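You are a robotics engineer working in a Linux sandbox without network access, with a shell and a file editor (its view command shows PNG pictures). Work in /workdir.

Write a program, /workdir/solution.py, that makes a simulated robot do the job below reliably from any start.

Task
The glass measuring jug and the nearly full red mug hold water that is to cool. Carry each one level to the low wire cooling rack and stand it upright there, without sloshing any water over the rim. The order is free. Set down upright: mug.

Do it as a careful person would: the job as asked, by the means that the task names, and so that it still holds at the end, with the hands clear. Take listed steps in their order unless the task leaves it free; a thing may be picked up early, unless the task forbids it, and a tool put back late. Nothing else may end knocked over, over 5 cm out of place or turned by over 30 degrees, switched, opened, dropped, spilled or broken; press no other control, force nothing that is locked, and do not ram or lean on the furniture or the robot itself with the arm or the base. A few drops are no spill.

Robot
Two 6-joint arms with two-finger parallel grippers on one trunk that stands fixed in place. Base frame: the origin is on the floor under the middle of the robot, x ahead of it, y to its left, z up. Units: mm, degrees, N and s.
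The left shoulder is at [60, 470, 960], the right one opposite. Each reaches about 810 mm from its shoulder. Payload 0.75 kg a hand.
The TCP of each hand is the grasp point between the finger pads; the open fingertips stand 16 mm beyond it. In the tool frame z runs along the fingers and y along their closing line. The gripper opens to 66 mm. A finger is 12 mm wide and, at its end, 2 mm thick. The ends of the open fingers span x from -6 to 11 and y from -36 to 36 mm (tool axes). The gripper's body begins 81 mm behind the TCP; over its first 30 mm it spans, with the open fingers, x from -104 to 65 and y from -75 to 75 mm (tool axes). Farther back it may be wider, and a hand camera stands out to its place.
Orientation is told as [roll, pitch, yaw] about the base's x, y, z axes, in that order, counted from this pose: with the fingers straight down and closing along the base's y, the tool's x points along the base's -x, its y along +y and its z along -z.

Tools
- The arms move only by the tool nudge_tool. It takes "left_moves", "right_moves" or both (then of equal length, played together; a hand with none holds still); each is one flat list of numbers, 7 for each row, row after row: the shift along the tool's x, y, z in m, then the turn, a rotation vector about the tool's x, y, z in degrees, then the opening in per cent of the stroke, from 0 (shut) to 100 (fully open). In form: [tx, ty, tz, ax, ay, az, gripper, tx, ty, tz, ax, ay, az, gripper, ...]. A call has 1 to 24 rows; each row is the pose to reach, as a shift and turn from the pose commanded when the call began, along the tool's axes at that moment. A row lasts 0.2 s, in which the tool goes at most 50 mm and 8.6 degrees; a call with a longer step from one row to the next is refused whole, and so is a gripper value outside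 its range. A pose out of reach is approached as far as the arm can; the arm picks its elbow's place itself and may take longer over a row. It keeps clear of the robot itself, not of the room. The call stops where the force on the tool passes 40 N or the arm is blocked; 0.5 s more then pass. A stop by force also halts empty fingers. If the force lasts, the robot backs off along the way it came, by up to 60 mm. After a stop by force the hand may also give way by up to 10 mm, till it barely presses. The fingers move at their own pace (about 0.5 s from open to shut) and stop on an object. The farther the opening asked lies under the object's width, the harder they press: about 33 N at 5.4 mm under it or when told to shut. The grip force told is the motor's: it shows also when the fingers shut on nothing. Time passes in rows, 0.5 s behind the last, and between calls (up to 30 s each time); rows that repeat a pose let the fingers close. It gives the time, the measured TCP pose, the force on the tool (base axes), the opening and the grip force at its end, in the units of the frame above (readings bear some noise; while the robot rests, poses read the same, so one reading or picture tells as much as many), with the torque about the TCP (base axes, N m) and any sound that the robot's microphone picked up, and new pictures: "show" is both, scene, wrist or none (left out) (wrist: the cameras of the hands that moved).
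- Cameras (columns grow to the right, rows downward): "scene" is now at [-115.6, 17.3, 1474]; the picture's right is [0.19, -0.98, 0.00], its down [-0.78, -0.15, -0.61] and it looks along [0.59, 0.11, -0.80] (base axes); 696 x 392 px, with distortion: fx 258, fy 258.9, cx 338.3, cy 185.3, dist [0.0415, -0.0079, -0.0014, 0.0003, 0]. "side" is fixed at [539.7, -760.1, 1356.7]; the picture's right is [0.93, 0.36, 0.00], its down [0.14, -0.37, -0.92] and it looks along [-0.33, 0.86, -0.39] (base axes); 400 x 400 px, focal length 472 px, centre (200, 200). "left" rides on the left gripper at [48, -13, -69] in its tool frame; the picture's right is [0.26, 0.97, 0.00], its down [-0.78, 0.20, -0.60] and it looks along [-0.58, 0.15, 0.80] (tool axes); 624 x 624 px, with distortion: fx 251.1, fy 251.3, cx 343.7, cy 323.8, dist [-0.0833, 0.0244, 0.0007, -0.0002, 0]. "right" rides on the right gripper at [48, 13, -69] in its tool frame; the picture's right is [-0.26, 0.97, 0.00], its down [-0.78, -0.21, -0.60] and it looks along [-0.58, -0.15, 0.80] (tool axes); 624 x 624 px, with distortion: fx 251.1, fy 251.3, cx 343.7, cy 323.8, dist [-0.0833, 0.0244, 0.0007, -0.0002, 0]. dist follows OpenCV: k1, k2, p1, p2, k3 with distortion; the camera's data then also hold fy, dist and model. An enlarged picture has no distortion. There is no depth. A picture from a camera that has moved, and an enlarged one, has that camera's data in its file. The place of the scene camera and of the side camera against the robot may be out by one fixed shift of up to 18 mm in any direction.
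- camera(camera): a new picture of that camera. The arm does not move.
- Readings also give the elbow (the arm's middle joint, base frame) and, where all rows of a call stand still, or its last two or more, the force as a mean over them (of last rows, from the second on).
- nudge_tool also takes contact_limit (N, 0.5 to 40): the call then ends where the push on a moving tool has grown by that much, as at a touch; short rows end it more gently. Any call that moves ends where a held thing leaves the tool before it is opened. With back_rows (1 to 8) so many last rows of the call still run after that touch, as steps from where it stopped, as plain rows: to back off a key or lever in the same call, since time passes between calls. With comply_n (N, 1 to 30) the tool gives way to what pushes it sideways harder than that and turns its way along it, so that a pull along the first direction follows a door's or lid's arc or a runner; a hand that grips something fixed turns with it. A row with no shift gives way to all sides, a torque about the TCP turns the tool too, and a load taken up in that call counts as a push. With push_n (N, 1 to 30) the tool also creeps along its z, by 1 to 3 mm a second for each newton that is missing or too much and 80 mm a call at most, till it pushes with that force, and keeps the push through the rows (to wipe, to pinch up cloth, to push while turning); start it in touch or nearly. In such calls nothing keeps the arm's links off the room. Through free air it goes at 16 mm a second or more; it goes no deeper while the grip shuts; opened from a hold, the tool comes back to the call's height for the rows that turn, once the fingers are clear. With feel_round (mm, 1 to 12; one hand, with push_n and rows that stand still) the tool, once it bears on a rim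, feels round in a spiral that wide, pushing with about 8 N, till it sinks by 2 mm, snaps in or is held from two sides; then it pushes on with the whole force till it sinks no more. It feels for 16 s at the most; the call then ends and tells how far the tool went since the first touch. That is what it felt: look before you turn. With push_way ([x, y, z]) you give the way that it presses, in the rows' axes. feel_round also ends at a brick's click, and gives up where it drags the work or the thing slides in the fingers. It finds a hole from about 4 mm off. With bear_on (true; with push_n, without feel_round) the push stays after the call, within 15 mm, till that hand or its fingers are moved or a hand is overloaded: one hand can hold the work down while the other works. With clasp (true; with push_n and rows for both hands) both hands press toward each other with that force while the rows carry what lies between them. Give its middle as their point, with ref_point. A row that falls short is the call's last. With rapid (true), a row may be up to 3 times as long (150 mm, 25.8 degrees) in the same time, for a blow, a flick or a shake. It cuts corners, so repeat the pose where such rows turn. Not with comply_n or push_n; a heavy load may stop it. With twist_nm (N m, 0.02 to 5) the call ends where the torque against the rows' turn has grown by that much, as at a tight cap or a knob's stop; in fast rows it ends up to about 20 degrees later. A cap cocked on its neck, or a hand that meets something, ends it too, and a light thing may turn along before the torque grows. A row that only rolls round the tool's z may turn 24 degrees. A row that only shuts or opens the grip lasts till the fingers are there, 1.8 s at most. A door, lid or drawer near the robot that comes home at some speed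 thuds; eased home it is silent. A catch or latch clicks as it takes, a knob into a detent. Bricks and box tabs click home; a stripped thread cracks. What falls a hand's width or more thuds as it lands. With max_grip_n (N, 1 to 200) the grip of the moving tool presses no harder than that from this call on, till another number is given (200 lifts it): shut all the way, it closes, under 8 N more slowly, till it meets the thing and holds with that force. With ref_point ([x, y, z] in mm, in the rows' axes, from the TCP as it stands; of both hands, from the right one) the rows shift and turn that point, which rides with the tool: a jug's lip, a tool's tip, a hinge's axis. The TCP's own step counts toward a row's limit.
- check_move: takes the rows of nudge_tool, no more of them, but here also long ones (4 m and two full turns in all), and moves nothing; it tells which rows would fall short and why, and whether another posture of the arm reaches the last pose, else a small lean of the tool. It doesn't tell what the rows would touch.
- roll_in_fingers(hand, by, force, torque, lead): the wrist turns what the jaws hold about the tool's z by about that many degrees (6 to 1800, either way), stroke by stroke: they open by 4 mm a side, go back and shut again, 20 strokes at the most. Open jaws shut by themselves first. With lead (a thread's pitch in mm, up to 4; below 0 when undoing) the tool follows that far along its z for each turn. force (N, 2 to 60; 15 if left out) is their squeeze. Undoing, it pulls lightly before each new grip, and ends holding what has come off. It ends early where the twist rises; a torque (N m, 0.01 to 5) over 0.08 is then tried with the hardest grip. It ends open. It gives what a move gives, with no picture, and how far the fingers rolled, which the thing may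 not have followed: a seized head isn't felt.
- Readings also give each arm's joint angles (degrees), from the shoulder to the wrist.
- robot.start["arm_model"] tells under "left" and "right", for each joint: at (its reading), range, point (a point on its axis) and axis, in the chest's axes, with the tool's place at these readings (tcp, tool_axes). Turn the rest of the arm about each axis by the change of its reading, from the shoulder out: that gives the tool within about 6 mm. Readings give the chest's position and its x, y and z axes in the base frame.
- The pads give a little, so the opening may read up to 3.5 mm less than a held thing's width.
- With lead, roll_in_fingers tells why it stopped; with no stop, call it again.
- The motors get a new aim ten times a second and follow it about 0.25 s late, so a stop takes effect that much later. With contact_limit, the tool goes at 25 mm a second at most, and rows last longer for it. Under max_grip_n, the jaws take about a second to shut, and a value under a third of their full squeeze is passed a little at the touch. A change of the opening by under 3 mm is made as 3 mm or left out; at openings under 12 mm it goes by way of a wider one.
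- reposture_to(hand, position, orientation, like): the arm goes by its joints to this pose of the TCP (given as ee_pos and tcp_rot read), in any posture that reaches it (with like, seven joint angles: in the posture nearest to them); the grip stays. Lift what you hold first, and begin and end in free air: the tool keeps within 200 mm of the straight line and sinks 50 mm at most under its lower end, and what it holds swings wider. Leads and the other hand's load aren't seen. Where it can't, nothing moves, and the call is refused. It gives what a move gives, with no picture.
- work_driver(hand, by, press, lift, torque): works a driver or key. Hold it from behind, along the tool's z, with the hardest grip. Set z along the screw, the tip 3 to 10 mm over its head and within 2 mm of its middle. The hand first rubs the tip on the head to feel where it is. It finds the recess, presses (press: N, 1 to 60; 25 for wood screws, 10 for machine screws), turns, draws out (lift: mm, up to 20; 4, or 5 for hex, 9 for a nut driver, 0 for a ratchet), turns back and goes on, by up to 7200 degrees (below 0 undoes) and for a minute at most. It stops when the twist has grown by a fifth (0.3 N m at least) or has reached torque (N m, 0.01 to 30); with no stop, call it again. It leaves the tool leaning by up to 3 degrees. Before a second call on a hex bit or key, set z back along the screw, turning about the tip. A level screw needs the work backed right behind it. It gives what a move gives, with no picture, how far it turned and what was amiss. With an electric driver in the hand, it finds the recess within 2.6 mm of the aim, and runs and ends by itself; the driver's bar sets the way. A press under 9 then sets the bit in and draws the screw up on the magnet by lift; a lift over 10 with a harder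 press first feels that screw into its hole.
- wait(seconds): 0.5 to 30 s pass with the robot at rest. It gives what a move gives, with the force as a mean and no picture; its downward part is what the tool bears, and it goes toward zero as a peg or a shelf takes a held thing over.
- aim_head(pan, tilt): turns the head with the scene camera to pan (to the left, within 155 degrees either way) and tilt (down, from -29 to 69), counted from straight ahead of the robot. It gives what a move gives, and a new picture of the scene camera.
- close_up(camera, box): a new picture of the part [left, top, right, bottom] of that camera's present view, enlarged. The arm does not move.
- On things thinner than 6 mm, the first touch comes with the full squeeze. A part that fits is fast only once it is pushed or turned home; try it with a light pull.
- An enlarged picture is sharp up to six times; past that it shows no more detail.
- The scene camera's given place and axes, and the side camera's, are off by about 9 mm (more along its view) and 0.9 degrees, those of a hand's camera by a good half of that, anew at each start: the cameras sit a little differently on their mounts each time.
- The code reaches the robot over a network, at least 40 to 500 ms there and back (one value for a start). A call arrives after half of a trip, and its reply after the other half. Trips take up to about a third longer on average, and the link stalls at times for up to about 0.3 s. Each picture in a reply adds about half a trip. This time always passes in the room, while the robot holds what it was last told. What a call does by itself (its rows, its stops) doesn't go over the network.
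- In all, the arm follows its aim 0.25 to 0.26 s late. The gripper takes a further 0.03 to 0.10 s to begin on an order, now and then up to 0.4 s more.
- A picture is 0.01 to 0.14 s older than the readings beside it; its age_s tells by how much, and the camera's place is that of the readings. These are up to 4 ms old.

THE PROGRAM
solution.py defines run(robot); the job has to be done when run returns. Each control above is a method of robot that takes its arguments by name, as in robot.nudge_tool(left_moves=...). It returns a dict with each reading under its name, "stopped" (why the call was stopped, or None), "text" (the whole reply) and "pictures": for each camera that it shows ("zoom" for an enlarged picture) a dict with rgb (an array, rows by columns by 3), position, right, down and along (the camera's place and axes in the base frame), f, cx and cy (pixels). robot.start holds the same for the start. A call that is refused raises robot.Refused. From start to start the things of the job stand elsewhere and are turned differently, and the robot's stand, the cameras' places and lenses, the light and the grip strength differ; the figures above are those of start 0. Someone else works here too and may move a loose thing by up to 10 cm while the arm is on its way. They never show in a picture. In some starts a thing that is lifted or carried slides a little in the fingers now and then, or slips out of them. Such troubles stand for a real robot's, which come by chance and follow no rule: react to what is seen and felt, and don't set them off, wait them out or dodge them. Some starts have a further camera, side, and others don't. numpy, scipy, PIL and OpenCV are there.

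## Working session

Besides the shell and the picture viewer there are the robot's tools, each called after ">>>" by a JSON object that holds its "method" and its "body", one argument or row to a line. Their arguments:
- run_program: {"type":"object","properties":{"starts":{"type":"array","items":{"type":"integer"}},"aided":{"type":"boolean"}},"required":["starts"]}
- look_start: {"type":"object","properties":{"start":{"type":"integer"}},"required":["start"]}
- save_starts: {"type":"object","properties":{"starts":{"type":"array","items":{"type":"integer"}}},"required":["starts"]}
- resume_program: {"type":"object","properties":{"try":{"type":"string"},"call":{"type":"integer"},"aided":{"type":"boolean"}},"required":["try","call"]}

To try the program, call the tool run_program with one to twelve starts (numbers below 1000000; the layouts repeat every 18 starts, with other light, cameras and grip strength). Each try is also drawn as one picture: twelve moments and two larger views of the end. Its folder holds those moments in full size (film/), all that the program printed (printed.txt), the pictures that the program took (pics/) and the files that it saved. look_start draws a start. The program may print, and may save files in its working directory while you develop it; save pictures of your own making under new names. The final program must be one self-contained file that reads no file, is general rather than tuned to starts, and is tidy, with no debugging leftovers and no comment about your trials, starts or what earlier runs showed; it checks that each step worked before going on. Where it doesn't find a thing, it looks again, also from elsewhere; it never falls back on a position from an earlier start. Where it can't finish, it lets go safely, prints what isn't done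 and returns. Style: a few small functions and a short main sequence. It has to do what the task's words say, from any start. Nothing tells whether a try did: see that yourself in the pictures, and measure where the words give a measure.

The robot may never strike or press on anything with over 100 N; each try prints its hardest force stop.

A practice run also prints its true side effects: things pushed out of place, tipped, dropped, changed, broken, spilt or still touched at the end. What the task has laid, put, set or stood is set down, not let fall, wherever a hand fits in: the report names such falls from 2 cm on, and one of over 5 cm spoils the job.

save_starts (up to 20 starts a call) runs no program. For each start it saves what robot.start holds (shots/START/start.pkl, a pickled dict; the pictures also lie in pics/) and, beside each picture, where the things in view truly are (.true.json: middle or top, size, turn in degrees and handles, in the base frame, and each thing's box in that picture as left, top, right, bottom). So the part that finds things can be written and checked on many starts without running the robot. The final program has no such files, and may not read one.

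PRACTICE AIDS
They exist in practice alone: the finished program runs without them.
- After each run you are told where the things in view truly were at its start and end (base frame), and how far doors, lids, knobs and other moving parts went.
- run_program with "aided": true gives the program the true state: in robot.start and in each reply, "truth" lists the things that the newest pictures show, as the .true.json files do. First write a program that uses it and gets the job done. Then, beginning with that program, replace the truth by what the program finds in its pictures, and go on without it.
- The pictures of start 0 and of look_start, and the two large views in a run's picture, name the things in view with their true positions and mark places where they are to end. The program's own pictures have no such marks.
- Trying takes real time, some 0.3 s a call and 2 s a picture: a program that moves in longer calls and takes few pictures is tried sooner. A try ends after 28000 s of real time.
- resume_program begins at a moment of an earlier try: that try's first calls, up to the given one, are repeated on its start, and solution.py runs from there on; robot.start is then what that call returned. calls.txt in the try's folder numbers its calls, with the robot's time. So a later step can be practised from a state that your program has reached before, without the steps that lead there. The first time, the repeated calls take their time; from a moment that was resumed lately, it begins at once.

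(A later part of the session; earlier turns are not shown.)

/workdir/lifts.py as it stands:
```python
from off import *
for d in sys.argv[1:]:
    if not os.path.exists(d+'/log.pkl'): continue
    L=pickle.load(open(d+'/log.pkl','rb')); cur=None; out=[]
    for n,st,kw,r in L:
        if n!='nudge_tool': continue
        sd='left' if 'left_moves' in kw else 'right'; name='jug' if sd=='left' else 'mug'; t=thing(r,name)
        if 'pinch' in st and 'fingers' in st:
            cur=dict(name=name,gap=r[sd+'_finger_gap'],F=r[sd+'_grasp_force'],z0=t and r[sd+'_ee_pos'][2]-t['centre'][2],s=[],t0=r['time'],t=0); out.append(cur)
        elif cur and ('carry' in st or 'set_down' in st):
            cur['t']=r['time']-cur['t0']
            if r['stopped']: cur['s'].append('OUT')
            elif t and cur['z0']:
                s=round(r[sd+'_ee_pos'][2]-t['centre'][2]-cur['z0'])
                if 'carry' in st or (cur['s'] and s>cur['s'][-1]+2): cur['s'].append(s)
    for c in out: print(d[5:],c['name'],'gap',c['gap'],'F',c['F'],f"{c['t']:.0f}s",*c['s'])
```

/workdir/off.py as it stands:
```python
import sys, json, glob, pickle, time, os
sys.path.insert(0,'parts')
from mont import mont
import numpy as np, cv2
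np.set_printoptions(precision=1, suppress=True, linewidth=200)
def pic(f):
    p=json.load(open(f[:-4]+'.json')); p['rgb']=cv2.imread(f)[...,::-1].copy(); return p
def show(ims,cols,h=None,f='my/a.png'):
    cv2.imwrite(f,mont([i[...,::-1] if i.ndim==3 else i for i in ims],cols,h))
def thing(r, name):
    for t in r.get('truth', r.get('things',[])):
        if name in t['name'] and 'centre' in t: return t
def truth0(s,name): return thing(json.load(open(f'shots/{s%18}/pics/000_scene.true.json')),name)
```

>>> {"method": "run_program", "body": {
  "starts": [324,325,326,327,328,329,330,331,336,338,340,341],
  "aided": true
}}

```text
start 324: the program ran to its end; ended at 185 s after 101 calls; force stops 0; side effects: none; picture: runs/064_start324/film.png
truly, at the start (base frame, mm): glass measuring jug middle [439.0, 465.0, 965.0], turned 78.0 degrees; cooling rack top [429.0, 82.0, 928.0], turned -94.0 degrees; mug middle [408.0, -295.0, 957.0], turned 147.0 degrees; cooling rack middle [429.0, 82.0, 919.0], turned -94.0 degrees
truly, at the end (base frame, mm): glass measuring jug middle [373.0, 190.0, 983.0], turned 69.0 degrees; cooling rack top [429.0, 82.0, 928.0], turned -94.0 degrees; mug middle [350.0, -3.0, 975.0], turned -176.0 degrees
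truly, parts that move: near left burner knob turns from 0 (shut) to 200 (open) degrees: 0 at the start, 0 to 0 on the way, 0 at the end; stand mixer whisk turns from 0 (shut) to 360 (open) degrees: 0 at the start, 0 to 0 on the way, 0 at the end; stand mixer speed dial turns from 0 (shut) to 180 (open) degrees: 0 at the start, 0 to 0 on the way, 0 at the end; near right burner knob turns from 0 (shut) to 200 (open) degrees: 0 at the start, 0 to 0 on the way, 0 at the end

start 325: the program ran to its end; ended at 141 s after 91 calls; force stops 0; side effects: none; picture: runs/064_start325/film.png
truly, at the start (base frame, mm): glass measuring jug middle [365.0, 503.0, 965.0], turned 108.0 degrees; cooling rack top [374.0, 133.0, 928.0], turned -85.0 degrees; mug middle [440.0, -171.0, 957.0], turned -123.0 degrees; cooling rack middle [374.0, 133.0, 919.0], turned -85.0 degrees; near left burner knob middle [621.0, -569.0, 926.0], turned to 0.0 degrees (shut 0.0, open 200.0); milk pan middle [710.0, -365.0, 973.0], turned 45.0 degrees
truly, at the end (base frame, mm): glass measuring jug middle [319.0, 232.0, 983.0], turned 93.0 degrees; cooling rack top [374.0, 133.0, 928.0], turned -85.0 degrees; mug middle [341.0, 35.0, 975.0], turned -102.0 degrees; near left burner knob middle [621.0, -569.0, 926.0], turned to 0.0 degrees (shut 0.0, open 200.0); clear bowl cover middle [710.0, 641.0, 1142.0], turned -90.0 degrees; stand mixer whisk middle [710.0, 647.0, 1314.0], turned to 0.0 degrees (shut 0.0, open 360.0); steel mixer bowl middle [718.0, 616.0, 1029.0], turned -71.0 degrees
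truly, parts that move: near left burner knob turns from 0 (shut) to 200 (open) degrees: 0 at the start, 0 to 0 on the way, 0 at the end; stand mixer whisk turns from 0 (shut) to 360 (open) degrees: 0 at the start, 0 to 0 on the way, 0 at the end; stand mixer speed dial turns from 0 (shut) to 180 (open) degrees: 0 at the start, 0 to 0 on the way, 0 at the end

start 326: the program ran to its end; ended at 196 s after 134 calls; force stops 0; side effects: none; picture: runs/064_start326/film.png
truly, at the start (base frame, mm): glass measuring jug middle [372.0, 383.0, 965.0], turned -104.0 degrees; cooling rack top [436.0, -29.0, 928.0], turned 103.0 degrees; mug middle [524.0, -373.0, 957.0], turned 170.0 degrees; cooling rack middle [436.0, -29.0, 919.0], turned 103.0 degrees
truly, at the end (base frame, mm): glass measuring jug middle [394.0, 71.0, 983.0], turned -107.0 degrees; cooling rack top [436.0, -29.0, 928.0], turned 103.0 degrees; mug middle [417.0, -141.0, 975.0], turned 174.0 degrees
truly, parts that move: stand mixer whisk turns from 0 (shut) to 360 (open) degrees: 0 at the start, 0 to 0 on the way, 0 at the end; near left burner knob turns from 0 (shut) to 200 (open) degrees: 0 at the start, 0 to 0 on the way, 0 at the end; near right burner knob turns from 0 (shut) to 200 (open) degrees: 0 at the start, 0 to 0 on the way, 0 at the end; far right burner knob turns from 0 (shut) to 200 (open) degrees: 0 at the start, 0 to 0 on the way, 0 at the end
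transfer: the jug slid 19 mm in the fingers

start 327: the program ran to its end; ended at 139 s after 99 calls; force stops 0; side effects: none; picture: runs/064_start327/film.png
truly, at the start (base frame, mm): glass measuring jug middle [392.0, 449.0, 965.0], turned 135.0 degrees; cooling rack top [403.0, 30.0, 928.0], turned -87.0 degrees; mug middle [467.0, -265.0, 957.0], turned -5.0 degrees; cooling rack middle [403.0, 30.0, 919.0], turned -87.0 degrees
truly, at the end (base frame, mm): glass measuring jug middle [371.0, 138.0, 983.0], turned 82.0 degrees; cooling rack top [403.0, 30.0, 928.0], turned -87.0 degrees; mug middle [401.0, -49.0, 975.0], turned 0.0 degrees; clear bowl cover middle [710.0, 591.0, 1142.0], turned -90.0 degrees; near left burner knob middle [621.0, -619.0, 926.0], turned to 0.0 degrees (shut 0.0, open 200.0); stand mixer whisk middle [710.0, 597.0, 1314.0], turned to 0.0 degrees (shut 0.0, open 360.0); steel mixer bowl middle [718.0, 566.0, 1029.0], turned -71.0 degrees
truly, parts that move: stand mixer whisk turns from 0 (shut) to 360 (open) degrees: 0 at the start, 0 to 0 on the way, 0 at the end; near left burner knob turns from 0 (shut) to 200 (open) degrees: 0 at the start, 0 to 0 on the way, 0 at the end; stand mixer speed dial turns from 0 (shut) to 180 (open) degrees: 0 at the start, 0 to 0 on the way, 0 at the end; near right burner knob turns from 0 (shut) to 200 (open) degrees: 0 at the start, 0 to 0 on the way, 0 at the end

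start 328: the program ran to its end; ended at 152 s after 95 calls; force stops 0; side effects: none; picture: runs/064_start328/film.png
truly, at the start (base frame, mm): glass measuring jug middle [480.0, 365.0, 965.0], turned 160.0 degrees; cooling rack top [450.0, 0.0, 928.0], turned -90.0 degrees; mug middle [370.0, -313.0, 957.0], turned -171.0 degrees; cooling rack middle [450.0, 0.0, 919.0], turned -90.0 degrees
truly, at the end (base frame, mm): glass measuring jug middle [399.0, 112.0, 983.0], turned 89.0 degrees; cooling rack top [450.0, 0.0, 928.0], turned -90.0 degrees; mug middle [383.0, -65.0, 975.0], turned -174.0 degrees
truly, parts that move: stand mixer whisk turns from 0 (shut) to 360 (open) degrees: 0 at the start, 0 to 0 on the way, 0 at the end; stand mixer speed dial turns from 0 (shut) to 180 (open) degrees: 0 at the start, 0 to 0 on the way, 0 at the end; near left burner knob turns from 0 (shut) to 200 (open) degrees: 0 at the start, 0 to 0 on the way, 0 at the end

start 329: the program ran to its end; ended at 240 s after 143 calls; force stops 0; side effects: none; picture: runs/064_start329/film.png
truly, at the start (base frame, mm): glass measuring jug middle [429.0, 334.0, 965.0], turned 162.0 degrees; cooling rack top [392.0, 9.0, 928.0], turned -95.0 degrees; mug middle [449.0, -438.0, 957.0], turned -159.0 degrees; cooling rack middle [392.0, 9.0, 919.0], turned -95.0 degrees
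truly, at the end (base frame, mm): glass measuring jug middle [379.0, 124.0, 983.0], turned 172.0 degrees; cooling rack top [392.0, 9.0, 928.0], turned -95.0 degrees; mug middle [336.0, -99.0, 975.0], turned -85.0 degrees; clear bowl cover middle [710.0, 541.0, 1142.0], turned -90.0 degrees; near left burner knob middle [621.0, -669.0, 926.0], turned to 0.0 degrees (shut 0.0, open 200.0); stand mixer speed dial middle [655.0, 762.0, 1080.0], turned to 0.0 degrees (shut 0.0, open 180.0); stand mixer whisk middle [710.0, 547.0, 1314.0], turned to 0.0 degrees (shut 0.0, open 360.0); milk pan middle [710.0, -465.0, 973.0], turned 45.0 degrees; steel mixer bowl middle [718.0, 516.0, 1029.0], turned -71.0 degrees
truly, parts that move: stand mixer speed dial turns from 0 (shut) to 180 (open) degrees: 0 at the start, 0 to 0 on the way, 0 at the end; near left burner knob turns from 0 (shut) to 200 (open) degrees: 0 at the start, 0 to 0 on the way, 0 at the end; stand mixer whisk turns from 0 (shut) to 360 (open) degrees: 0 at the start, 0 to 0 on the way, 0 at the end; near right burner knob turns from 0 (shut) to 200 (open) degrees: 0 at the start, 0 to 0 on the way, 0 at the end
transfer: the mug is not where it was seen

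start 330: the program ran to its end; ended at 126 s after 95 calls; force stops 0; side effects: none; picture: runs/064_start330/film.png
truly, at the start (base frame, mm): glass measuring jug middle [390.0, 424.0, 965.0], turned 9.0 degrees; cooling rack top [469.0, 24.0, 928.0], turned 93.0 degrees; mug middle [408.0, -329.0, 957.0], turned -89.0 degrees; cooling rack middle [469.0, 24.0, 919.0], turned 93.0 degrees
truly, at the end (base frame, mm): glass measuring jug middle [404.0, 114.0, 983.0], turned 9.0 degrees; cooling rack top [469.0, 24.0, 928.0], turned 93.0 degrees; mug middle [439.0, -121.0, 975.0], turned -93.0 degrees
truly, parts that move: stand mixer whisk turns from 0 (shut) to 360 (open) degrees: 0 at the start, 0 to 0 on the way, 0 at the end; stand mixer speed dial turns from 0 (shut) to 180 (open) degrees: 0 at the start, 0 to 0 on the way, 0 at the end; near left burner knob turns from 0 (shut) to 200 (open) degrees: 0 at the start, 0 to 0 on the way, 0 at the end

start 331: the program ran to its end; ended at 139 s after 101 calls; force stops 0; side effects: none; picture: runs/064_start331/film.png
truly, at the start (base frame, mm): glass measuring jug middle [458.0, 317.0, 965.0], turned 63.0 degrees; cooling rack top [453.0, -72.0, 928.0], turned -99.0 degrees; mug middle [523.0, -404.0, 957.0], turned 74.0 degrees; cooling rack middle [453.0, -72.0, 919.0], turned -99.0 degrees
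truly, at the end (base frame, mm): glass measuring jug middle [392.0, 7.0, 983.0], turned 50.0 degrees; cooling rack top [453.0, -72.0, 928.0], turned -99.0 degrees; mug middle [366.0, -164.0, 975.0], turned 77.0 degrees; stand mixer speed dial middle [705.0, 662.0, 1080.0], turned to 0.0 degrees (shut 0.0, open 180.0); stand mixer plug middle [640.0, 828.0, 1090.0], turned 0.0 degrees
truly, parts that move: stand mixer speed dial turns from 0 (shut) to 180 (open) degrees: 0 at the start, 0 to 0 on the way, 0 at the end; stand mixer whisk turns from 0 (shut) to 360 (open) degrees: 0 at the start, 0 to 0 on the way, 0 at the end; stand mixer head turns from 0 (shut) to 58 (open) degrees: 58 at the start, 58 to 58 on the way, 58 at the end; near left burner knob turns from 0 (shut) to 200 (open) degrees: 0 at the start, 0 to 0 on the way, 0 at the end; near right burner knob turns from 0 (shut) to 200 (open) degrees: 0 at the start, 0 to 0 on the way, 0 at the end

start 336: the program ran to its end; ended at 187 s after 139 calls; force stops 0; side effects: none; picture: runs/064_start336/film.png
truly, at the start (base frame, mm): glass measuring jug middle [398.0, 459.0, 965.0], turned -13.0 degrees; cooling rack top [397.0, -25.0, 928.0], turned 85.0 degrees; mug middle [363.0, -299.0, 957.0], turned 9.0 degrees; cooling rack middle [397.0, -25.0, 919.0], turned 85.0 degrees
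truly, at the end (base frame, mm): glass measuring jug middle [367.0, 107.0, 983.0], turned -113.0 degrees; cooling rack top [397.0, -25.0, 928.0], turned 85.0 degrees; mug middle [342.0, -100.0, 975.0], turned 10.0 degrees; clear bowl cover middle [710.0, 541.0, 1142.0], turned -90.0 degrees; near left burner knob middle [621.0, -669.0, 926.0], turned to 0.0 degrees (shut 0.0, open 200.0); stand mixer speed dial middle [655.0, 762.0, 1080.0], turned to 0.0 degrees (shut 0.0, open 180.0); stand mixer whisk middle [710.0, 547.0, 1314.0], turned to 0.0 degrees (shut 0.0, open 360.0); milk pan middle [710.0, -465.0, 973.0], turned 45.0 degrees; steel mixer bowl middle [719.0, 516.0, 1029.0], turned -71.0 degrees
truly, parts that move: stand mixer speed dial turns from 0 (shut) to 180 (open) degrees: 0 at the start, 0 to 0 on the way, 0 at the end; stand mixer whisk turns from 0 (shut) to 360 (open) degrees: 0 at the start, 0 to 0 on the way, 0 at the end; near left burner knob turns from 0 (shut) to 200 (open) degrees: 0 at the start, 0 to 0 on the way, 0 at the end
transfer: the jug slid 13 mm in the fingers

start 338: the program ran to its end; ended at 188 s after 132 calls; force stops 0; side effects: none; picture: runs/064_start338/film.png
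truly, at the start (base frame, mm): glass measuring jug middle [437.0, 417.0, 965.0], turned 34.0 degrees; cooling rack top [450.0, 50.0, 928.0], turned -90.0 degrees; mug middle [388.0, -315.0, 957.0], turned -174.0 degrees; cooling rack middle [450.0, 50.0, 919.0], turned -90.0 degrees
truly, at the end (base frame, mm): glass measuring jug middle [383.0, 140.0, 983.0], turned 37.0 degrees; cooling rack top [450.0, 50.0, 928.0], turned -90.0 degrees; mug middle [380.0, -53.0, 975.0], turned -173.0 degrees
truly, parts that move: stand mixer whisk turns from 0 (shut) to 360 (open) degrees: 0 at the start, 0 to 0 on the way, 0 at the end; stand mixer speed dial turns from 0 (shut) to 180 (open) degrees: 0 at the start, 0 to 0 on the way, 0 at the end; near left burner knob turns from 0 (shut) to 200 (open) degrees: 0 at the start, 0 to 0 on the way, 0 at the end
transfer: the mug slid 17 mm in the fingers

start 340: the program ran to its end; ended at 184 s after 133 calls; force stops 0; side effects: none; picture: runs/064_start340/film.png
truly, at the start (base frame, mm): glass measuring jug middle [350.0, 535.0, 965.0], turned -78.0 degrees; cooling rack top [400.0, 140.0, 928.0], turned 73.0 degrees; mug middle [308.0, -159.0, 957.0], turned 175.0 degrees; cooling rack middle [400.0, 140.0, 919.0], turned 73.0 degrees; near left burner knob middle [621.0, -569.0, 926.0], turned to 0.0 degrees (shut 0.0, open 200.0); milk pan middle [710.0, -365.0, 973.0], turned 45.0 degrees
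truly, at the end (base frame, mm): glass measuring jug middle [392.0, 276.0, 983.0], turned -86.0 degrees; cooling rack top [400.0, 140.0, 928.0], turned 73.0 degrees; mug middle [321.0, 56.0, 975.0], turned -164.0 degrees; near left burner knob middle [621.0, -569.0, 926.0], turned to 0.0 degrees (shut 0.0, open 200.0); clear bowl cover middle [710.0, 641.0, 1142.0], turned -90.0 degrees; stand mixer whisk middle [710.0, 647.0, 1314.0], turned to 0.0 degrees (shut 0.0, open 360.0); steel mixer bowl middle [718.0, 616.0, 1029.0], turned -71.0 degrees
truly, parts that move: near left burner knob turns from 0 (shut) to 200 (open) degrees: 0 at the start, 0 to 0 on the way, 0 at the end; stand mixer whisk turns from 0 (shut) to 360 (open) degrees: 0 at the start, 0 to 0 on the way, 0 at the end; stand mixer speed dial turns from 0 (shut) to 180 (open) degrees: 0 at the start, 0 to 0 on the way, 0 at the end
transfer: the mug slid 6 mm in the fingers

start 341: the program ran to its end; ended at 124 s after 96 calls; force stops 0; side effects: none; picture: runs/064_start341/film.png
truly, at the start (base frame, mm): glass measuring jug middle [550.0, 345.0, 965.0], turned -111.0 degrees; cooling rack top [468.0, -15.0, 928.0], turned -92.0 degrees; mug middle [455.0, -329.0, 957.0], turned 27.0 degrees; cooling rack middle [468.0, -15.0, 919.0], turned -92.0 degrees
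truly, at the end (base frame, mm): glass measuring jug middle [433.0, 102.0, 983.0], turned -107.0 degrees; cooling rack top [468.0, -15.0, 928.0], turned -92.0 degrees; mug middle [426.0, -102.0, 975.0], turned 74.0 degrees
truly, parts that move: stand mixer whisk turns from 0 (shut) to 360 (open) degrees: 0 at the start, 0 to 0 on the way, 0 at the end; stand mixer speed dial turns from 0 (shut) to 180 (open) degrees: 0 at the start, 0 to 0 on the way, 0 at the end; stand mixer head turns from 0 (shut) to 58 (open) degrees: 58 at the start, 58 to 58 on the way, 58 at the end
```

```bash
cd /workdir && python3 lifts.py runs/064*; for d in runs/064*; do echo $d $(grep check_hold $d/notes.txt | awk '{print substr($2,1,1) $4}'); done; grep -n -E " r |fit_outline|check_hold|choose|match" runs/064_start329/notes.txt | cut -c1-190 | sed -n 14,75p; grep -n -E " r |fit_outline|check_hold|choose|match" runs/064_start340/notes.txt | cut -c1-190 | sed -n 16,48p
```

```text
064_start324 jug gap 4.8 F 32.9 32s 0 1 0 0 0
064_start324 mug gap 5.4 F 33.1 30s 0 0 0 0 0
064_start325 jug gap 5.2 F 33.2 23s -1 -1 -2
064_start325 mug gap 6.1 F 33.2 19s 0 0 0 1
064_start326 jug gap 4.4 F 31.2 17s 0 -1 12 20
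064_start326 jug gap 3.8 F 31.6 19s 2 2 0
064_start326 mug gap 5.1 F 30.9 20s 0 0 1
064_start327 jug gap 4.1 F 33.2 23s 0 -3 -2 -2
064_start327 mug gap 5.2 F 33.1 17s 1 0 0 -1
064_start328 jug gap 5.1 F 33.4 27s 1 0 -4 -3 -2
064_start328 mug gap 5.1 F 32.9 19s 0 -1 0 1
064_start329 jug gap 5.0 F 33.3 26s 2 1 2 1
064_start329 mug gap 4.2 F 32.5 24s 2 2 2
064_start329 mug gap 4.8 F 33.0 25s 1 1 1 1 2
064_start330 jug gap 4.9 F 32.8 19s 0 0 0 0
064_start330 mug gap 5.2 F 32.8 16s 0 0 1 -1
064_start331 jug gap 4.0 F 31.7 23s 1 1 0 -1 -2
064_start331 mug gap 4.5 F 31.8 23s 2 1 2 2
064_start336 jug gap 5.0 F 25.9 19s 9 14 14
064_start336 jug gap 5.0 F 26.0 20s 1 0 0 0 -1
064_start336 mug gap 5.0 F 26.0 15s 0 1 0 8
064_start338 jug gap 4.0 F 30.5 20s -1 -1 0 -1 -3 1
064_start338 mug gap 5.0 F 30.6 9s 0 16
064_start338 mug gap 4.3 F 30.8 12s 0 0 0
064_start340 jug gap 4.3 F 25.9 19s 1 0 -1
064_start340 mug gap 6.4 F 25.5 15s 4 5
064_start340 mug gap 5.4 F 25.8 15s 2 3 3 4
064_start341 jug gap 4.3 F 24.0 19s 3 7 8 8
064_start341 mug gap 4.3 F 24.0 18s 1 3 2
runs/064_start324 j0.0 j0.0 j0.0 m0.0 m0.0 m0.0
runs/064_start325 j0.0 j0.0 m0.0 m0.8
runs/064_start326 j0.0 j8.6 j3.8 m0.0 m0.0
runs/064_start327 j0.0 j0.0 j0.0 m0.0 m0.4
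runs/064_start328 j0.0 j0.0 m0.0 m0.0
runs/064_start329 j0.6 j4.6 m1.6 m1.6 m1.8 m2.4
runs/064_start330 j0.4 j0.0 j0.0 m0.4 m1.0
runs/064_start331 j0.0 j0.0 j0.0 m0.8 m0.8
runs/064_start336 j8.8 j0.0 j0.0 j0.0 m0.0 m0.2
runs/064_start338 j0.0 j0.0 j0.0 m0.0 m0.0
runs/064_start340 j0.0 j0.0 m2.8 m3.2
runs/064_start341 j6.6 j7.2 m0.0 m0.0
32:    check_hold jug sunk 0.6
35:    fit_outline [401.7 291.4 920.2] d [ 1.  -1.6  5.4] c 0.47
36:    check_hold jug sunk 4.6
52:    fit_outline [358.4 123.1 929.4] d [ 21.4 -50.6   9.4] c 0.70
58:    match_vessel jug [356.5 118.7 928. ] 352 0.94
59:    match_vessel mug [ 464.3 -436.2  910. ] 200 0.96
60:    choose_grip 1 lean 8 yaw -140 goal [336.2 -91.  928. ] stretch 426 485
61:#59 112s r inspect>look_down>move [ 411.3 -464.5 1144.3] j [-10  87  88 117] |F| 15 Fz -9 gap 66.1  [ 449. -438.  957.] -159.0 tilt 0
62:#60 114s r inspect>look_down>move [ 427.6 -453.5 1140.3] j [ -8  86  85 135] |F| 10 Fz -5 gap 66.1  [ 449. -438.  957.] -159.0 tilt 0
63:    fit_outline [ 465.5 -427.2  915.8] d [1.2 9.  5.8] c 0.88
65:    choose_grip 1 lean 8 yaw -144 goal [336.2 -91.  928. ] stretch 432 485
66:#62 118s r inspect>look_down>move [ 401.3 -458.7 1126.4] j [-15  96  79 137] |F| 16 Fz 9 gap 66.1  [ 449. -438.  957.] -159.0 tilt 0
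67:#64 120s r inspect>look_down>move [ 448.9 -427.5 1071.1] j [ -7  99  67 143] |F| 6 Fz 6 gap 66.1  [ 449. -438.  957.] -159.0 tilt 0
68:    fit_outline [ 3.  -1.4  3.4] d [ 3.  -1.4  3.4] c 0.88
70:    fit_outline [ 465.9 -431.4  913.2] d [ 0.4 -4.2 -2.6] c 0.92
71:#67 126s r pinch>settle>move [ 439.9 -404.7 1044.4] j [  0  93  79 150] |F| 14 Fz -6 gap 66.1  [ 449. -438.  957.] -159.0 tilt 0
72:    fit_outline [ 463.5 -433.4  914.6] d [-2.4 -2.   1.4] c 0.76
73:#69 128s r pinch>settle>move [ 435.2 -405.6 1019.5] j [  0  97  75 150] |F| 6 Fz 6 gap 66.1  [ 449. -438.  957.] -159.0 tilt 0
74:    fit_outline [ 463.3 -433.4  914.4] d [-0.2  0.  -0.2] c 0.73
75:#71 130s r pinch>settle>move [ 437.1 -405.7 1006.7] j [  0  99  73 150] |F| 6 Fz 6 gap 66.1  [ 449. -438.  957.] -159.0 tilt 0
76:#72 134s r transfer>pinch>fingers [ 437.2 -407.  1005.3] j [  1  99  72 149] |F| 5 Fz 5 gap 4.2  [ 448. -438.  958.] -161.0 tilt 0
77:    fit_outline [ 462.5 -434.   914.4] d [-0.8 -0.6  0. ] c 0.58
78:#74 136s r carry>settle>move [ 437.3 -406.4 1014. ] j [  1  98  74 150] |F| 14 Fz -14 gap 4.2  [ 446. -436.  965.] -163.0 tilt 2
80:    fit_outline [ 461.7 -434.4  921.2] d [ 0.  -1.   8.4] c 0.59
81:    check_hold mug sunk 1.6
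82:#77 142s r carry>carry_leg>move [ 403.9 -377.4 1018.8] j [ 0 99 81 80] |F| 18 Fz -11 gap 4.2  [ 436. -377.  969.] -93.0 tilt 3
83:#78 144s r carry>carry_leg>move [ 403.2 -376.1 1019.4] j [ 0 99 81 79] |F| 15 Fz -10 gap 4.2  [ 436. -374.  970.] -92.0 tilt 4
85:    fit_outline [ 437.9 -359.4  933.6] d [ 1.  -0.2 14.8] c 0.17
86:#81 146s r attempt>set_down>move [ 402.  -376.3 1015.1] j [  0 100  80  79] |F| 2 Fz -2 gap 4.2  [ 434. -375.  965.] -92.0 tilt 4
87:#82 148s r attempt>set_down>move [ 403.8 -376.  1013.5] j [  0 100  80  79] |F| 3 Fz 2 gap 4.2  [ 436. -374.  964.] -92.0 tilt 4
88:#83 149s r attempt>set_down>move [ 401.9 -376.4 1009. ] j [  0 101  79  79] |F| 3 Fz 1 gap 4.2  [ 434. -375.  960.] -92.0 tilt 4
89:#84 150s r attempt>set_down>move [ 403.7 -376.1 1007.8] j [  0 101  79  79] |F| 3 Fz 0 gap 4.2  [ 436. -375.  958.] -92.0 tilt 4
90:#85 152s r attempt>set_down>move [ 403.  -373.9 1006.3] j [  0 101  78  78] |F| 11 Fz 9 gap 4.2  [ 436. -373.  958.] -92.0 tilt 2
91:#86 153s r attempt>set_down>move [ 402.7 -372.6 1005.5] j [  0 101  78  78] |F| 6 Fz 5 gap 4.2  [ 435. -372.  958.] -92.0 tilt 1
92:#87 154s r attempt>set_down>move [ 402.8 -372.6 1005.3] j [  0 101  78  78] |F| 17 Fz 16 gap 4.2  [ 435. -372.  958.] -92.0 tilt 1
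93:#88 156s r attempt>set_down>move [ 402.8 -372.6 1005.3] j [  0 101  78  78] |F| 22 Fz 21 gap 4.2  [ 435. -372.  958.] -92.0 tilt 1
94:#89 157s r attempt>set_down>move [ 403.  -372.8 1005.3] j [  0 101  78  78] |F| 11 Fz 6 gap 4.2  [ 436. -373.  958.] -92.0 tilt 1
95:#90 159s r attempt>let_go>fingers [ 406.2 -383.3 1003.8] j [  0 101  78  78] |F| 8 Fz -1 gap 32.8  [ 436. -373.  957.] -90.0 tilt 0
96:#91 162s r let_go>settle>move [ 406.5 -383.7 1049.8] j [ 0 93 87 80] |F| 8 Fz -8 gap 32.8  [ 436. -373.  957.] -90.0 tilt 0
97:    fit_outline [ 437.5 -359.5  914. ] d [31.  24.2 -6. ] c 0.79
99:#93 166s r attempt>park>move [ 377.6 -390.3 1110.4] j [-6 88 97 82] |F| 9 Fz -8 gap 32.8  [ 436. -373.  957.] -90.0 tilt 0
100:#94 170s r park>settle>move [ 299.2 -543.8 1177. ] j [-18  86 109 -19] |F| 8 Fz -8 gap 65.8  [ 436. -373.  957.] -90.0 tilt 0
102:    match_vessel jug [355.6 118.7 928. ] 352 0.94
103:    match_vessel mug [ 432.3 -359.9  910. ] 272 0.96
104:    choose_grip 1 lean 8 yaw -79 goal [336.2 -91.  928. ] stretch 427 490
105:#101 180s r inspect>look_down>move [ 437.4 -401.6 1143.5] j [  8  67 108  83] |F| 19 Fz -10 gap 65.8  [ 436. -373.  957.] -90.0 tilt 0
106:    fit_outline [ 436.5 -361.5  915.6] d [-1.  -2.   1.6] c 0.88
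108:    choose_grip 1 lean 8 yaw -79 goal [336.2 -91.  928. ] stretch 427 490
109:#103 183s r inspect>look_down>move [ 439.6 -430.4 1122.8] j [  7  72 105  77] |F| 22 Fz 9 gap 65.8  [ 436. -373.  957.] -90.0 tilt 0
110:#105 186s r inspect>look_down>move [ 429.6 -378.6 1072.2] j [ 3 86 91 79] |F| 19 Fz 6 gap 65.8  [ 436. -373.  957.] -90.0 tilt 0
111:    fit_outline [ 0.  -0.6  0.2] d [ 0.  -0.6  0.2] c 0.90
113:    fit_outline [ 438.1 -354.7  915.4] d [ 1.6  6.8 -0.2] c 0.92
114:#108 191s r pinch>settle>move [ 401.6 -366.4 1047.1] j [ 0 93 87 90] |F| 7 Fz -1 gap 65.8  [ 436. -373.  957.] -90.0 tilt 0
115:    fit_outline [ 437.1 -357.5  915.2] d [-1.  -2.8 -0.2] c 0.78
116:#110 193s r pinch>settle>move [ 400.9 -367.7 1020.9] j [ 0 98 82 88] |F| 7 Fz 7 gap 65.8  [ 436. -373.  957.] -90.0 tilt 0
117:    fit_outline [ 436.7 -357.7  915. ] d [-0.4 -0.2 -0.2] c 0.73
118:#112 196s r pinch>settle>move [ 401.6 -371.1 1007. ] j [  0 100  80  88] |F| 6 Fz 6 gap 65.8  [ 436. -373.  957.] -90.0 tilt 0
119:#113 199s r transfer>pinch>fingers [ 401.7 -370.9 1004.9] j [  0 100  80  87] |F| 7 Fz 7 gap 4.8  [ 435. -373.  957.] -92.0 tilt 0
120:    fit_outline [ 437.3 -358.3  914.8] d [ 0.6 -0.6 -0.2] c 0.61
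121:#115 201s r carry>settle>move [ 401.  -371.2 1012.7] j [ 0 98 82 88] |F| 14 Fz -14 gap 4.5  [ 432. -375.  964.] -94.0 tilt 3
122:#116 202s r carry>settle>move [ 402.3 -371.8 1015.6] j [ 0 98 82 88] |F| 14 Fz -14 gap 4.5  [ 434. -375.  967.] -94.0 tilt 2
124:    fit_outline [ 438.2 -360.3  923.6] d [ 0.8 -0.6  8.4] c 0.56
31:    check_hold jug sunk 0.0
46:    fit_outline [392.4 260.  925. ] d [ 54.8 -12.4   5. ] c 0.77
51:    match_vessel jug [393.8 257.9 928. ] 96 0.77
52:    match_vessel mug [ 337.1 -155.3  910. ] 176 0.97
53:    choose_grip -1 lean 32 yaw 194 goal [330.8  56.4 928. ] stretch 368 525
54:#52 69s r inspect>look_down>move [ 300.6 -323.9 1152.2] j [-21  94  92 -80] |F| 14 Fz -9 gap 66.0  [ 308. -159.  957.] 175.0 tilt 0
55:#53 73s r inspect>look_down>move [ 301. -173. 1137.] j [  -6   85   83 -135] |F| 16 Fz -10 gap 66.0  [ 308. -159.  957.] 175.0 tilt 0
56:    fit_outline [ 322.5 -148.3  907.8] d [-14.6   7.   -2.2] c 0.89
58:    choose_grip -1 lean 32 yaw 191 goal [330.8  56.4 928. ] stretch 367 525
59:#55 76s r inspect>look_down>move [ 255.7 -170.9 1116.7] j [ -10   93   81 -124] |F| 18 Fz 10 gap 66.0  [ 308. -159.  957.] 175.0 tilt 0
60:#57 78s r inspect>look_down>move [ 308.6 -162.4 1064. ] j [  -5   98   69 -129] |F| 6 Fz 6 gap 66.0  [ 308. -159.  957.] 175.0 tilt 0
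61:    fit_outline [ 5.   1.4 -5.8] d [ 5.   1.4 -5.8] c 0.80
63:    fit_outline [ 320.9 -159.3  914.2] d [ -1.6 -11.    6.4] c 0.96
64:#60 82s r pinch>settle>move [ 323.2 -195.6 1042.3] j [ -12  112   54 -125] |F| 14 Fz 4 gap 66.0  [ 308. -159.  957.] 175.0 tilt 0
65:    fit_outline [ 320.5 -161.5  914.8] d [-0.4 -2.2  0.6] c 0.81
66:#62 84s r pinch>settle>move [ 323.6 -200.  1018.8] j [ -12  117   49 -123] |F| 8 Fz 8 gap 66.0  [ 308. -159.  957.] 175.0 tilt 0
67:    fit_outline [ 320.7 -161.7  913.6] d [ 0.2 -0.2 -1.2] c 0.78
68:#64 86s r pinch>settle>move [ 324.  -199.9 1003.4] j [ -11  119   46 -121] |F| 7 Fz 7 gap 66.0  [ 308. -159.  957.] 175.0 tilt 0
69:#65 89s r transfer>pinch>fingers [ 323.9 -199.5 1000.6] j [ -11  120   46 -121] |F| 4 Fz -0 gap 6.4  [ 307. -161.  958.] 177.0 tilt 1
70:    fit_outline [ 319.7 -164.3  915. ] d [-1.  -2.6  1.4] c 0.64
71:#67 91s r carry>settle>move [ 323.2 -200.3 1005.3] j [ -11  118   48 -122] |F| 17 Fz -16 gap 6.2  [ 308. -164.  959.] 176.0 tilt 4
72:#68 92s r carry>settle>move [ 323.3 -199.6 1011.4] j [ -11  118   48 -123] |F| 15 Fz -14 gap 6.2  [ 309. -164.  964.] 176.0 tilt 5
74:    fit_outline [ 320.3 -162.5  919.7] d [1.8 2.6 4.2] c 0.54
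75:#71 94s r attempt>set_down>move [ 323.4 -199.6 1010.7] j [ -11  118   48 -122] |F| 4 Fz -1 gap 6.2  [ 309. -164.  964.] 177.0 tilt 5
76:#72 95s r attempt>set_down>move [ 323.4 -199.6 1010.5] j [ -11  118   48 -122] |F| 2 Fz 1 gap 6.2  [ 309. -164.  964.] 176.0 tilt 5
77:#73 96s r attempt>set_down>move [ 323.2 -200.3 1008.1] j [ -11  118   48 -122] |F| 3 Fz 3 gap 6.2  [ 309. -164.  961.] 176.0 tilt 5
78:#74 97s r attempt>set_down>move [ 322.6 -199.1 1005.4] j [ -11  118   47 -123] |F| 5 Fz 5 gap 6.2  [ 308. -164.  959.] 177.0 tilt 4
79:#75 98s r attempt>set_down>move [ 324.2 -199.1 1004.6] j [ -11  119   47 -122] |F| 6 Fz 6 gap 6.0  [ 310. -163.  958.] 176.0 tilt 4
80:#76 100s r attempt>set_down>move [ 325.3 -200.8 1003. ] j [ -11  119   46 -122] |F| 7 Fz 7 gap 6.0  [ 310. -163.  958.] 176.0 tilt 3
81:#77 101s r attempt>set_down>move [ 325.7 -201.5 1002.2] j [ -11  119   46 -121] |F| 9 Fz 7 gap 6.0  [ 311. -164.  958.] 176.0 tilt 2
82:#78 102s r attempt>set_down>move [ 324.8 -199.6 1001.7] j [ -11  119   46 -122] |F| 14 Fz 13 gap 6.0  [ 309. -162.  958.] 176.0 tilt 2
83:#79 103s r attempt>set_down>move [ 324.7 -199.4 1001.7] j [ -11  119   46 -121] |F| 15 Fz 14 gap 6.0  [ 309. -161.  958.] 176.0 tilt 2
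84:#80 104s r attempt>set_down>move [ 322.3 -198.2 1001.6] j [ -11  119   46 -121] |F| 7 Fz 2 gap 6.0  [ 306. -160.  958.] 176.0 tilt 1
```

>>> {"method": "run_program", "body": {
  "starts": [16,1,14,17,8,9,15,11],
  "aided": true
}}

```text
start 16: the program ran to its end; ended at 301 s after 211 calls; force stops 0; side effects: none; picture: runs/065_start16/film.png
truly, at the start (base frame, mm): glass measuring jug middle [350.0, 535.0, 965.0], turned -78.0 degrees; cooling rack top [400.0, 140.0, 928.0], turned 73.0 degrees; mug middle [308.0, -159.0, 957.0], turned 175.0 degrees; cooling rack middle [400.0, 140.0, 919.0], turned 73.0 degrees; near left burner knob middle [621.0, -569.0, 926.0], turned to 0.0 degrees (shut 0.0, open 200.0); milk pan middle [710.0, -365.0, 973.0], turned 45.0 degrees
truly, at the end (base frame, mm): glass measuring jug middle [415.0, 288.0, 983.0], turned -86.0 degrees; cooling rack top [400.0, 140.0, 928.0], turned 73.0 degrees; mug middle [339.0, 69.0, 975.0], turned -164.0 degrees; near left burner knob middle [621.0, -569.0, 926.0], turned to 0.0 degrees (shut 0.0, open 200.0); clear bowl cover middle [710.0, 641.0, 1142.0], turned -90.0 degrees; stand mixer whisk middle [710.0, 647.0, 1314.0], turned to 0.0 degrees (shut 0.0, open 360.0); steel mixer bowl middle [718.0, 616.0, 1029.0], turned -71.0 degrees
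truly, parts that move: near left burner knob turns from 0 (shut) to 200 (open) degrees: 0 at the start, 0 to 0 on the way, 0 at the end; stand mixer whisk turns from 0 (shut) to 360 (open) degrees: 0 at the start, 0 to 0 on the way, 0 at the end
transfer: the mug slid 5 mm in the fingers
transfer: the mug slid 6 mm in the fingers
transfer: the mug slid 5 mm in the fingers

start 1: the program ran to its end; ended at 184 s after 127 calls; force stops 0; side effects: none; picture: runs/065_start1/film.png
truly, at the start (base frame, mm): glass measuring jug middle [365.0, 503.0, 965.0], turned 108.0 degrees; cooling rack top [374.0, 133.0, 928.0], turned -85.0 degrees; mug middle [440.0, -171.0, 957.0], turned -123.0 degrees; cooling rack middle [374.0, 133.0, 919.0], turned -85.0 degrees; near left burner knob middle [621.0, -569.0, 926.0], turned to 0.0 degrees (shut 0.0, open 200.0); milk pan middle [710.0, -365.0, 973.0], turned 45.0 degrees
truly, at the end (base frame, mm): glass measuring jug middle [289.0, 216.0, 983.0], turned 74.0 degrees; cooling rack top [374.0, 133.0, 928.0], turned -85.0 degrees; mug middle [312.0, 15.0, 975.0], turned -96.0 degrees; near left burner knob middle [621.0, -569.0, 926.0], turned to 0.0 degrees (shut 0.0, open 200.0); clear bowl cover middle [710.0, 641.0, 1142.0], turned -90.0 degrees; stand mixer whisk middle [710.0, 647.0, 1314.0], turned to 0.0 degrees (shut 0.0, open 360.0); steel mixer bowl middle [718.0, 616.0, 1029.0], turned -71.0 degrees
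truly, parts that move: near left burner knob turns from 0 (shut) to 200 (open) degrees: 0 at the start, 0 to 0 on the way, 0 at the end; stand mixer whisk turns from 0 (shut) to 360 (open) degrees: 0 at the start, 0 to 0 on the way, 0 at the end; stand mixer speed dial turns from 0 (shut) to 180 (open) degrees: 0 at the start, 0 to 0 on the way, 0 at the end
transfer: the jug slid 11 mm in the fingers

start 14: the program ran to its end; ended at 163 s after 97 calls; force stops 0; side effects: none; picture: runs/065_start14/film.png
truly, at the start (base frame, mm): glass measuring jug middle [437.0, 417.0, 965.0], turned 34.0 degrees; cooling rack top [450.0, 50.0, 928.0], turned -90.0 degrees; mug middle [388.0, -315.0, 957.0], turned -174.0 degrees; cooling rack middle [450.0, 50.0, 919.0], turned -90.0 degrees
truly, at the end (base frame, mm): glass measuring jug middle [363.0, 173.0, 983.0], turned 35.0 degrees; cooling rack top [450.0, 50.0, 928.0], turned -90.0 degrees; mug middle [369.0, -40.0, 975.0], turned -166.0 degrees
truly, parts that move: near left burner knob turns from 0 (shut) to 200 (open) degrees: 0 at the start, 0 to 0 on the way, 0 at the end; stand mixer whisk turns from 0 (shut) to 360 (open) degrees: 0 at the start, 0 to 0 on the way, 0 at the end; stand mixer speed dial turns from 0 (shut) to 180 (open) degrees: 0 at the start, 0 to 0 on the way, 0 at the end

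start 17: the program ran to its end; ended at 157 s after 95 calls; force stops 0; side effects: none; picture: runs/065_start17/film.png
truly, at the start (base frame, mm): glass measuring jug middle [550.0, 345.0, 965.0], turned -111.0 degrees; cooling rack top [468.0, -15.0, 928.0], turned -92.0 degrees; mug middle [455.0, -329.0, 957.0], turned 27.0 degrees; cooling rack middle [468.0, -15.0, 919.0], turned -92.0 degrees
truly, at the end (base frame, mm): glass measuring jug middle [427.0, 131.0, 983.0], turned -105.0 degrees; cooling rack top [468.0, -15.0, 928.0], turned -92.0 degrees; mug middle [418.0, -72.0, 975.0], turned 76.0 degrees
truly, parts that move: stand mixer whisk turns from 0 (shut) to 360 (open) degrees: 0 at the start, 0 to 0 on the way, 0 at the end; stand mixer speed dial turns from 0 (shut) to 180 (open) degrees: 0 at the start, 0 to 0 on the way, 0 at the end; stand mixer head turns from 0 (shut) to 58 (open) degrees: 58 at the start, 58 to 58 on the way, 58 at the end

start 8: the program ran to its end; ended at 213 s after 140 calls; force stops 0; side effects: none; picture: runs/065_start8/film.png
truly, at the start (base frame, mm): glass measuring jug middle [517.0, 370.0, 965.0], turned 90.0 degrees; cooling rack top [435.0, 34.0, 928.0], turned -77.0 degrees; mug middle [511.0, -264.0, 957.0], turned -92.0 degrees; cooling rack middle [435.0, 34.0, 919.0], turned -77.0 degrees
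truly, at the end (base frame, mm): glass measuring jug middle [338.0, 127.0, 983.0], turned 59.0 degrees; cooling rack top [435.0, 34.0, 928.0], turned -77.0 degrees; mug middle [410.0, -80.0, 975.0], turned -96.0 degrees
truly, parts that move: near left burner knob turns from 0 (shut) to 200 (open) degrees: 0 at the start, 0 to 0 on the way, 0 at the end; stand mixer whisk turns from 0 (shut) to 360 (open) degrees: 0 at the start, 0 to 0 on the way, 0 at the end; stand mixer speed dial turns from 0 (shut) to 180 (open) degrees: 0 at the start, 0 to 0 on the way, 0 at the end
transfer: the jug slid 13 mm in the fingers

start 9: the program ran to its end; ended at 155 s after 101 calls; force stops 0; side effects: none; picture: runs/065_start9/film.png
truly, at the start (base frame, mm): glass measuring jug middle [432.0, 469.0, 965.0], turned 163.0 degrees; cooling rack top [445.0, 116.0, 928.0], turned 97.0 degrees; mug middle [521.0, -227.0, 957.0], turned -16.0 degrees; cooling rack middle [445.0, 116.0, 919.0], turned 97.0 degrees
truly, at the end (base frame, mm): glass measuring jug middle [386.0, 177.0, 983.0], turned 89.0 degrees; cooling rack top [445.0, 116.0, 928.0], turned 97.0 degrees; mug middle [426.0, -4.0, 975.0], turned 3.0 degrees
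truly, parts that move: near left burner knob turns from 0 (shut) to 200 (open) degrees: 0 at the start, 0 to 0 on the way, 0 at the end; stand mixer whisk turns from 0 (shut) to 360 (open) degrees: 0 at the start, 0 to 0 on the way, 0 at the end

start 15: the program ran to its end; ended at 125 s after 96 calls; force stops 0; side effects: none; picture: runs/065_start15/film.png
truly, at the start (base frame, mm): glass measuring jug middle [457.0, 381.0, 965.0], turned -123.0 degrees; cooling rack top [450.0, 50.0, 928.0], turned -90.0 degrees; mug middle [417.0, -279.0, 957.0], turned -69.0 degrees; cooling rack middle [450.0, 50.0, 919.0], turned -90.0 degrees
truly, at the end (base frame, mm): glass measuring jug middle [418.0, 184.0, 983.0], turned -121.0 degrees; cooling rack top [450.0, 50.0, 928.0], turned -90.0 degrees; mug middle [418.0, -65.0, 975.0], turned -83.0 degrees
truly, parts that move: near left burner knob turns from 0 (shut) to 200 (open) degrees: 0 at the start, 0 to 0 on the way, 0 at the end; stand mixer whisk turns from 0 (shut) to 360 (open) degrees: 0 at the start, 0 to 0 on the way, 0 at the end

start 11: the program ran to its end; ended at 116 s after 89 calls; force stops 0; side effects: none; picture: runs/065_start11/film.png
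truly, at the start (base frame, mm): glass measuring jug middle [446.0, 316.0, 965.0], turned 82.0 degrees; cooling rack top [394.0, -42.0, 928.0], turned -74.0 degrees; mug middle [311.0, -346.0, 957.0], turned -86.0 degrees; cooling rack middle [394.0, -42.0, 919.0], turned -74.0 degrees
truly, at the end (base frame, mm): glass measuring jug middle [321.0, 26.0, 983.0], turned 71.0 degrees; cooling rack top [394.0, -42.0, 928.0], turned -74.0 degrees; mug middle [386.0, -178.0, 975.0], turned -82.0 degrees; stand mixer speed dial middle [655.0, 712.0, 1080.0], turned to 0.0 degrees (shut 0.0, open 180.0); clear bowl cover middle [710.0, 491.0, 1142.0], turned -90.0 degrees; milk pan middle [710.0, -515.0, 973.0], turned 45.0 degrees; stand mixer whisk middle [710.0, 497.0, 1314.0], turned to 0.0 degrees (shut 0.0, open 360.0); near left burner knob middle [621.0, -719.0, 926.0], turned to 0.0 degrees (shut 0.0, open 200.0); steel mixer bowl middle [719.0, 466.0, 1029.0], turned -71.0 degrees
truly, parts that move: stand mixer speed dial turns from 0 (shut) to 180 (open) degrees: 0 at the start, 0 to 0 on the way, 0 at the end; stand mixer whisk turns from 0 (shut) to 360 (open) degrees: 0 at the start, 0 to 0 on the way, 0 at the end; near left burner knob turns from 0 (shut) to 200 (open) degrees: 0 at the start, 0 to 0 on the way, 0 at the end; stand mixer head turns from 0 (shut) to 58 (open) degrees: 58 at the start, 58 to 58 on the way, 58 at the end
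```

```bash
cd /workdir && python3 lifts.py runs/065*; for d in runs/065*; do echo $d $(grep check_hold $d/notes.txt | awk '{print substr($2,1,1) $4}') leans $(grep choose_grip $d/notes.txt | awk 'NR%2==0{print $4}'); done
```

```text
065_start1 jug gap 4.7 F 23.2 13s 1 12 13 20
065_start1 jug gap 3.8 F 23.6 19s 0 0
065_start1 mug gap 5.6 F 23.2 18s 0 -1 -1 0
065_start11 jug gap 5.0 F 21.6 17s 1 2 0
065_start11 mug gap 4.0 F 22.3 14s 1 2
065_start14 jug gap 4.7 F 20.4 23s 0 0 1
065_start14 mug gap 5.8 F 21.6 20s 0 1 1 1 5
065_start15 jug gap 4.4 F 21.3 21s 2 1 1 -1
065_start15 mug gap 5.4 F 22.1 16s 1 1 0 0
065_start16 jug gap 4.1 F 23.5 19s 3 2 2 2
065_start16 mug gap 6.5 F 22.8 9s 3 5
065_start16 mug gap 6.2 F 23.0 15s 4 4
065_start16 mug gap 6.7 F 23.0 12s 4 4
065_start16 mug gap 6.7 F 22.5 14s 4 5 6 8
065_start17 jug gap 4.0 F 20.0 26s 2 1 2 0
065_start17 mug gap 4.6 F 19.5 25s 2 2 2 3
065_start8 jug gap 5.0 F 19.1 23s 4 4 3
065_start8 jug gap 5.3 F 20.2 20s 2 1 1
065_start8 mug gap 5.5 F 19.4 20s 0 0 0
065_start9 jug gap 5.1 F 21.0 29s 1 1 8 8 8 5
065_start9 mug gap 5.4 F 21.1 17s 1 0 0 1
runs/065_start1 j0.0 j8.0 j1.4 m0.0 m0.0 leans 8 8 20
runs/065_start11 j0.6 j1.2 m1.4 leans 8 8
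runs/065_start14 j0.0 j0.0 m0.0 m0.0 m0.0 leans 8 16
runs/065_start15 j0.0 j0.0 m0.0 m0.0 leans 8 20
runs/065_start16 j0.2 j2.4 m4.4 m3.8 leans 8 36 36 36 36
runs/065_start17 j0.0 j1.2 m1.0 m1.6 leans 8 8
runs/065_start8 j4.0 j0.0 m0.4 m1.0 leans 8 8 12
runs/065_start9 j0.0 j1.2 j0.0 m0.0 m0.4 leans 8 24
```

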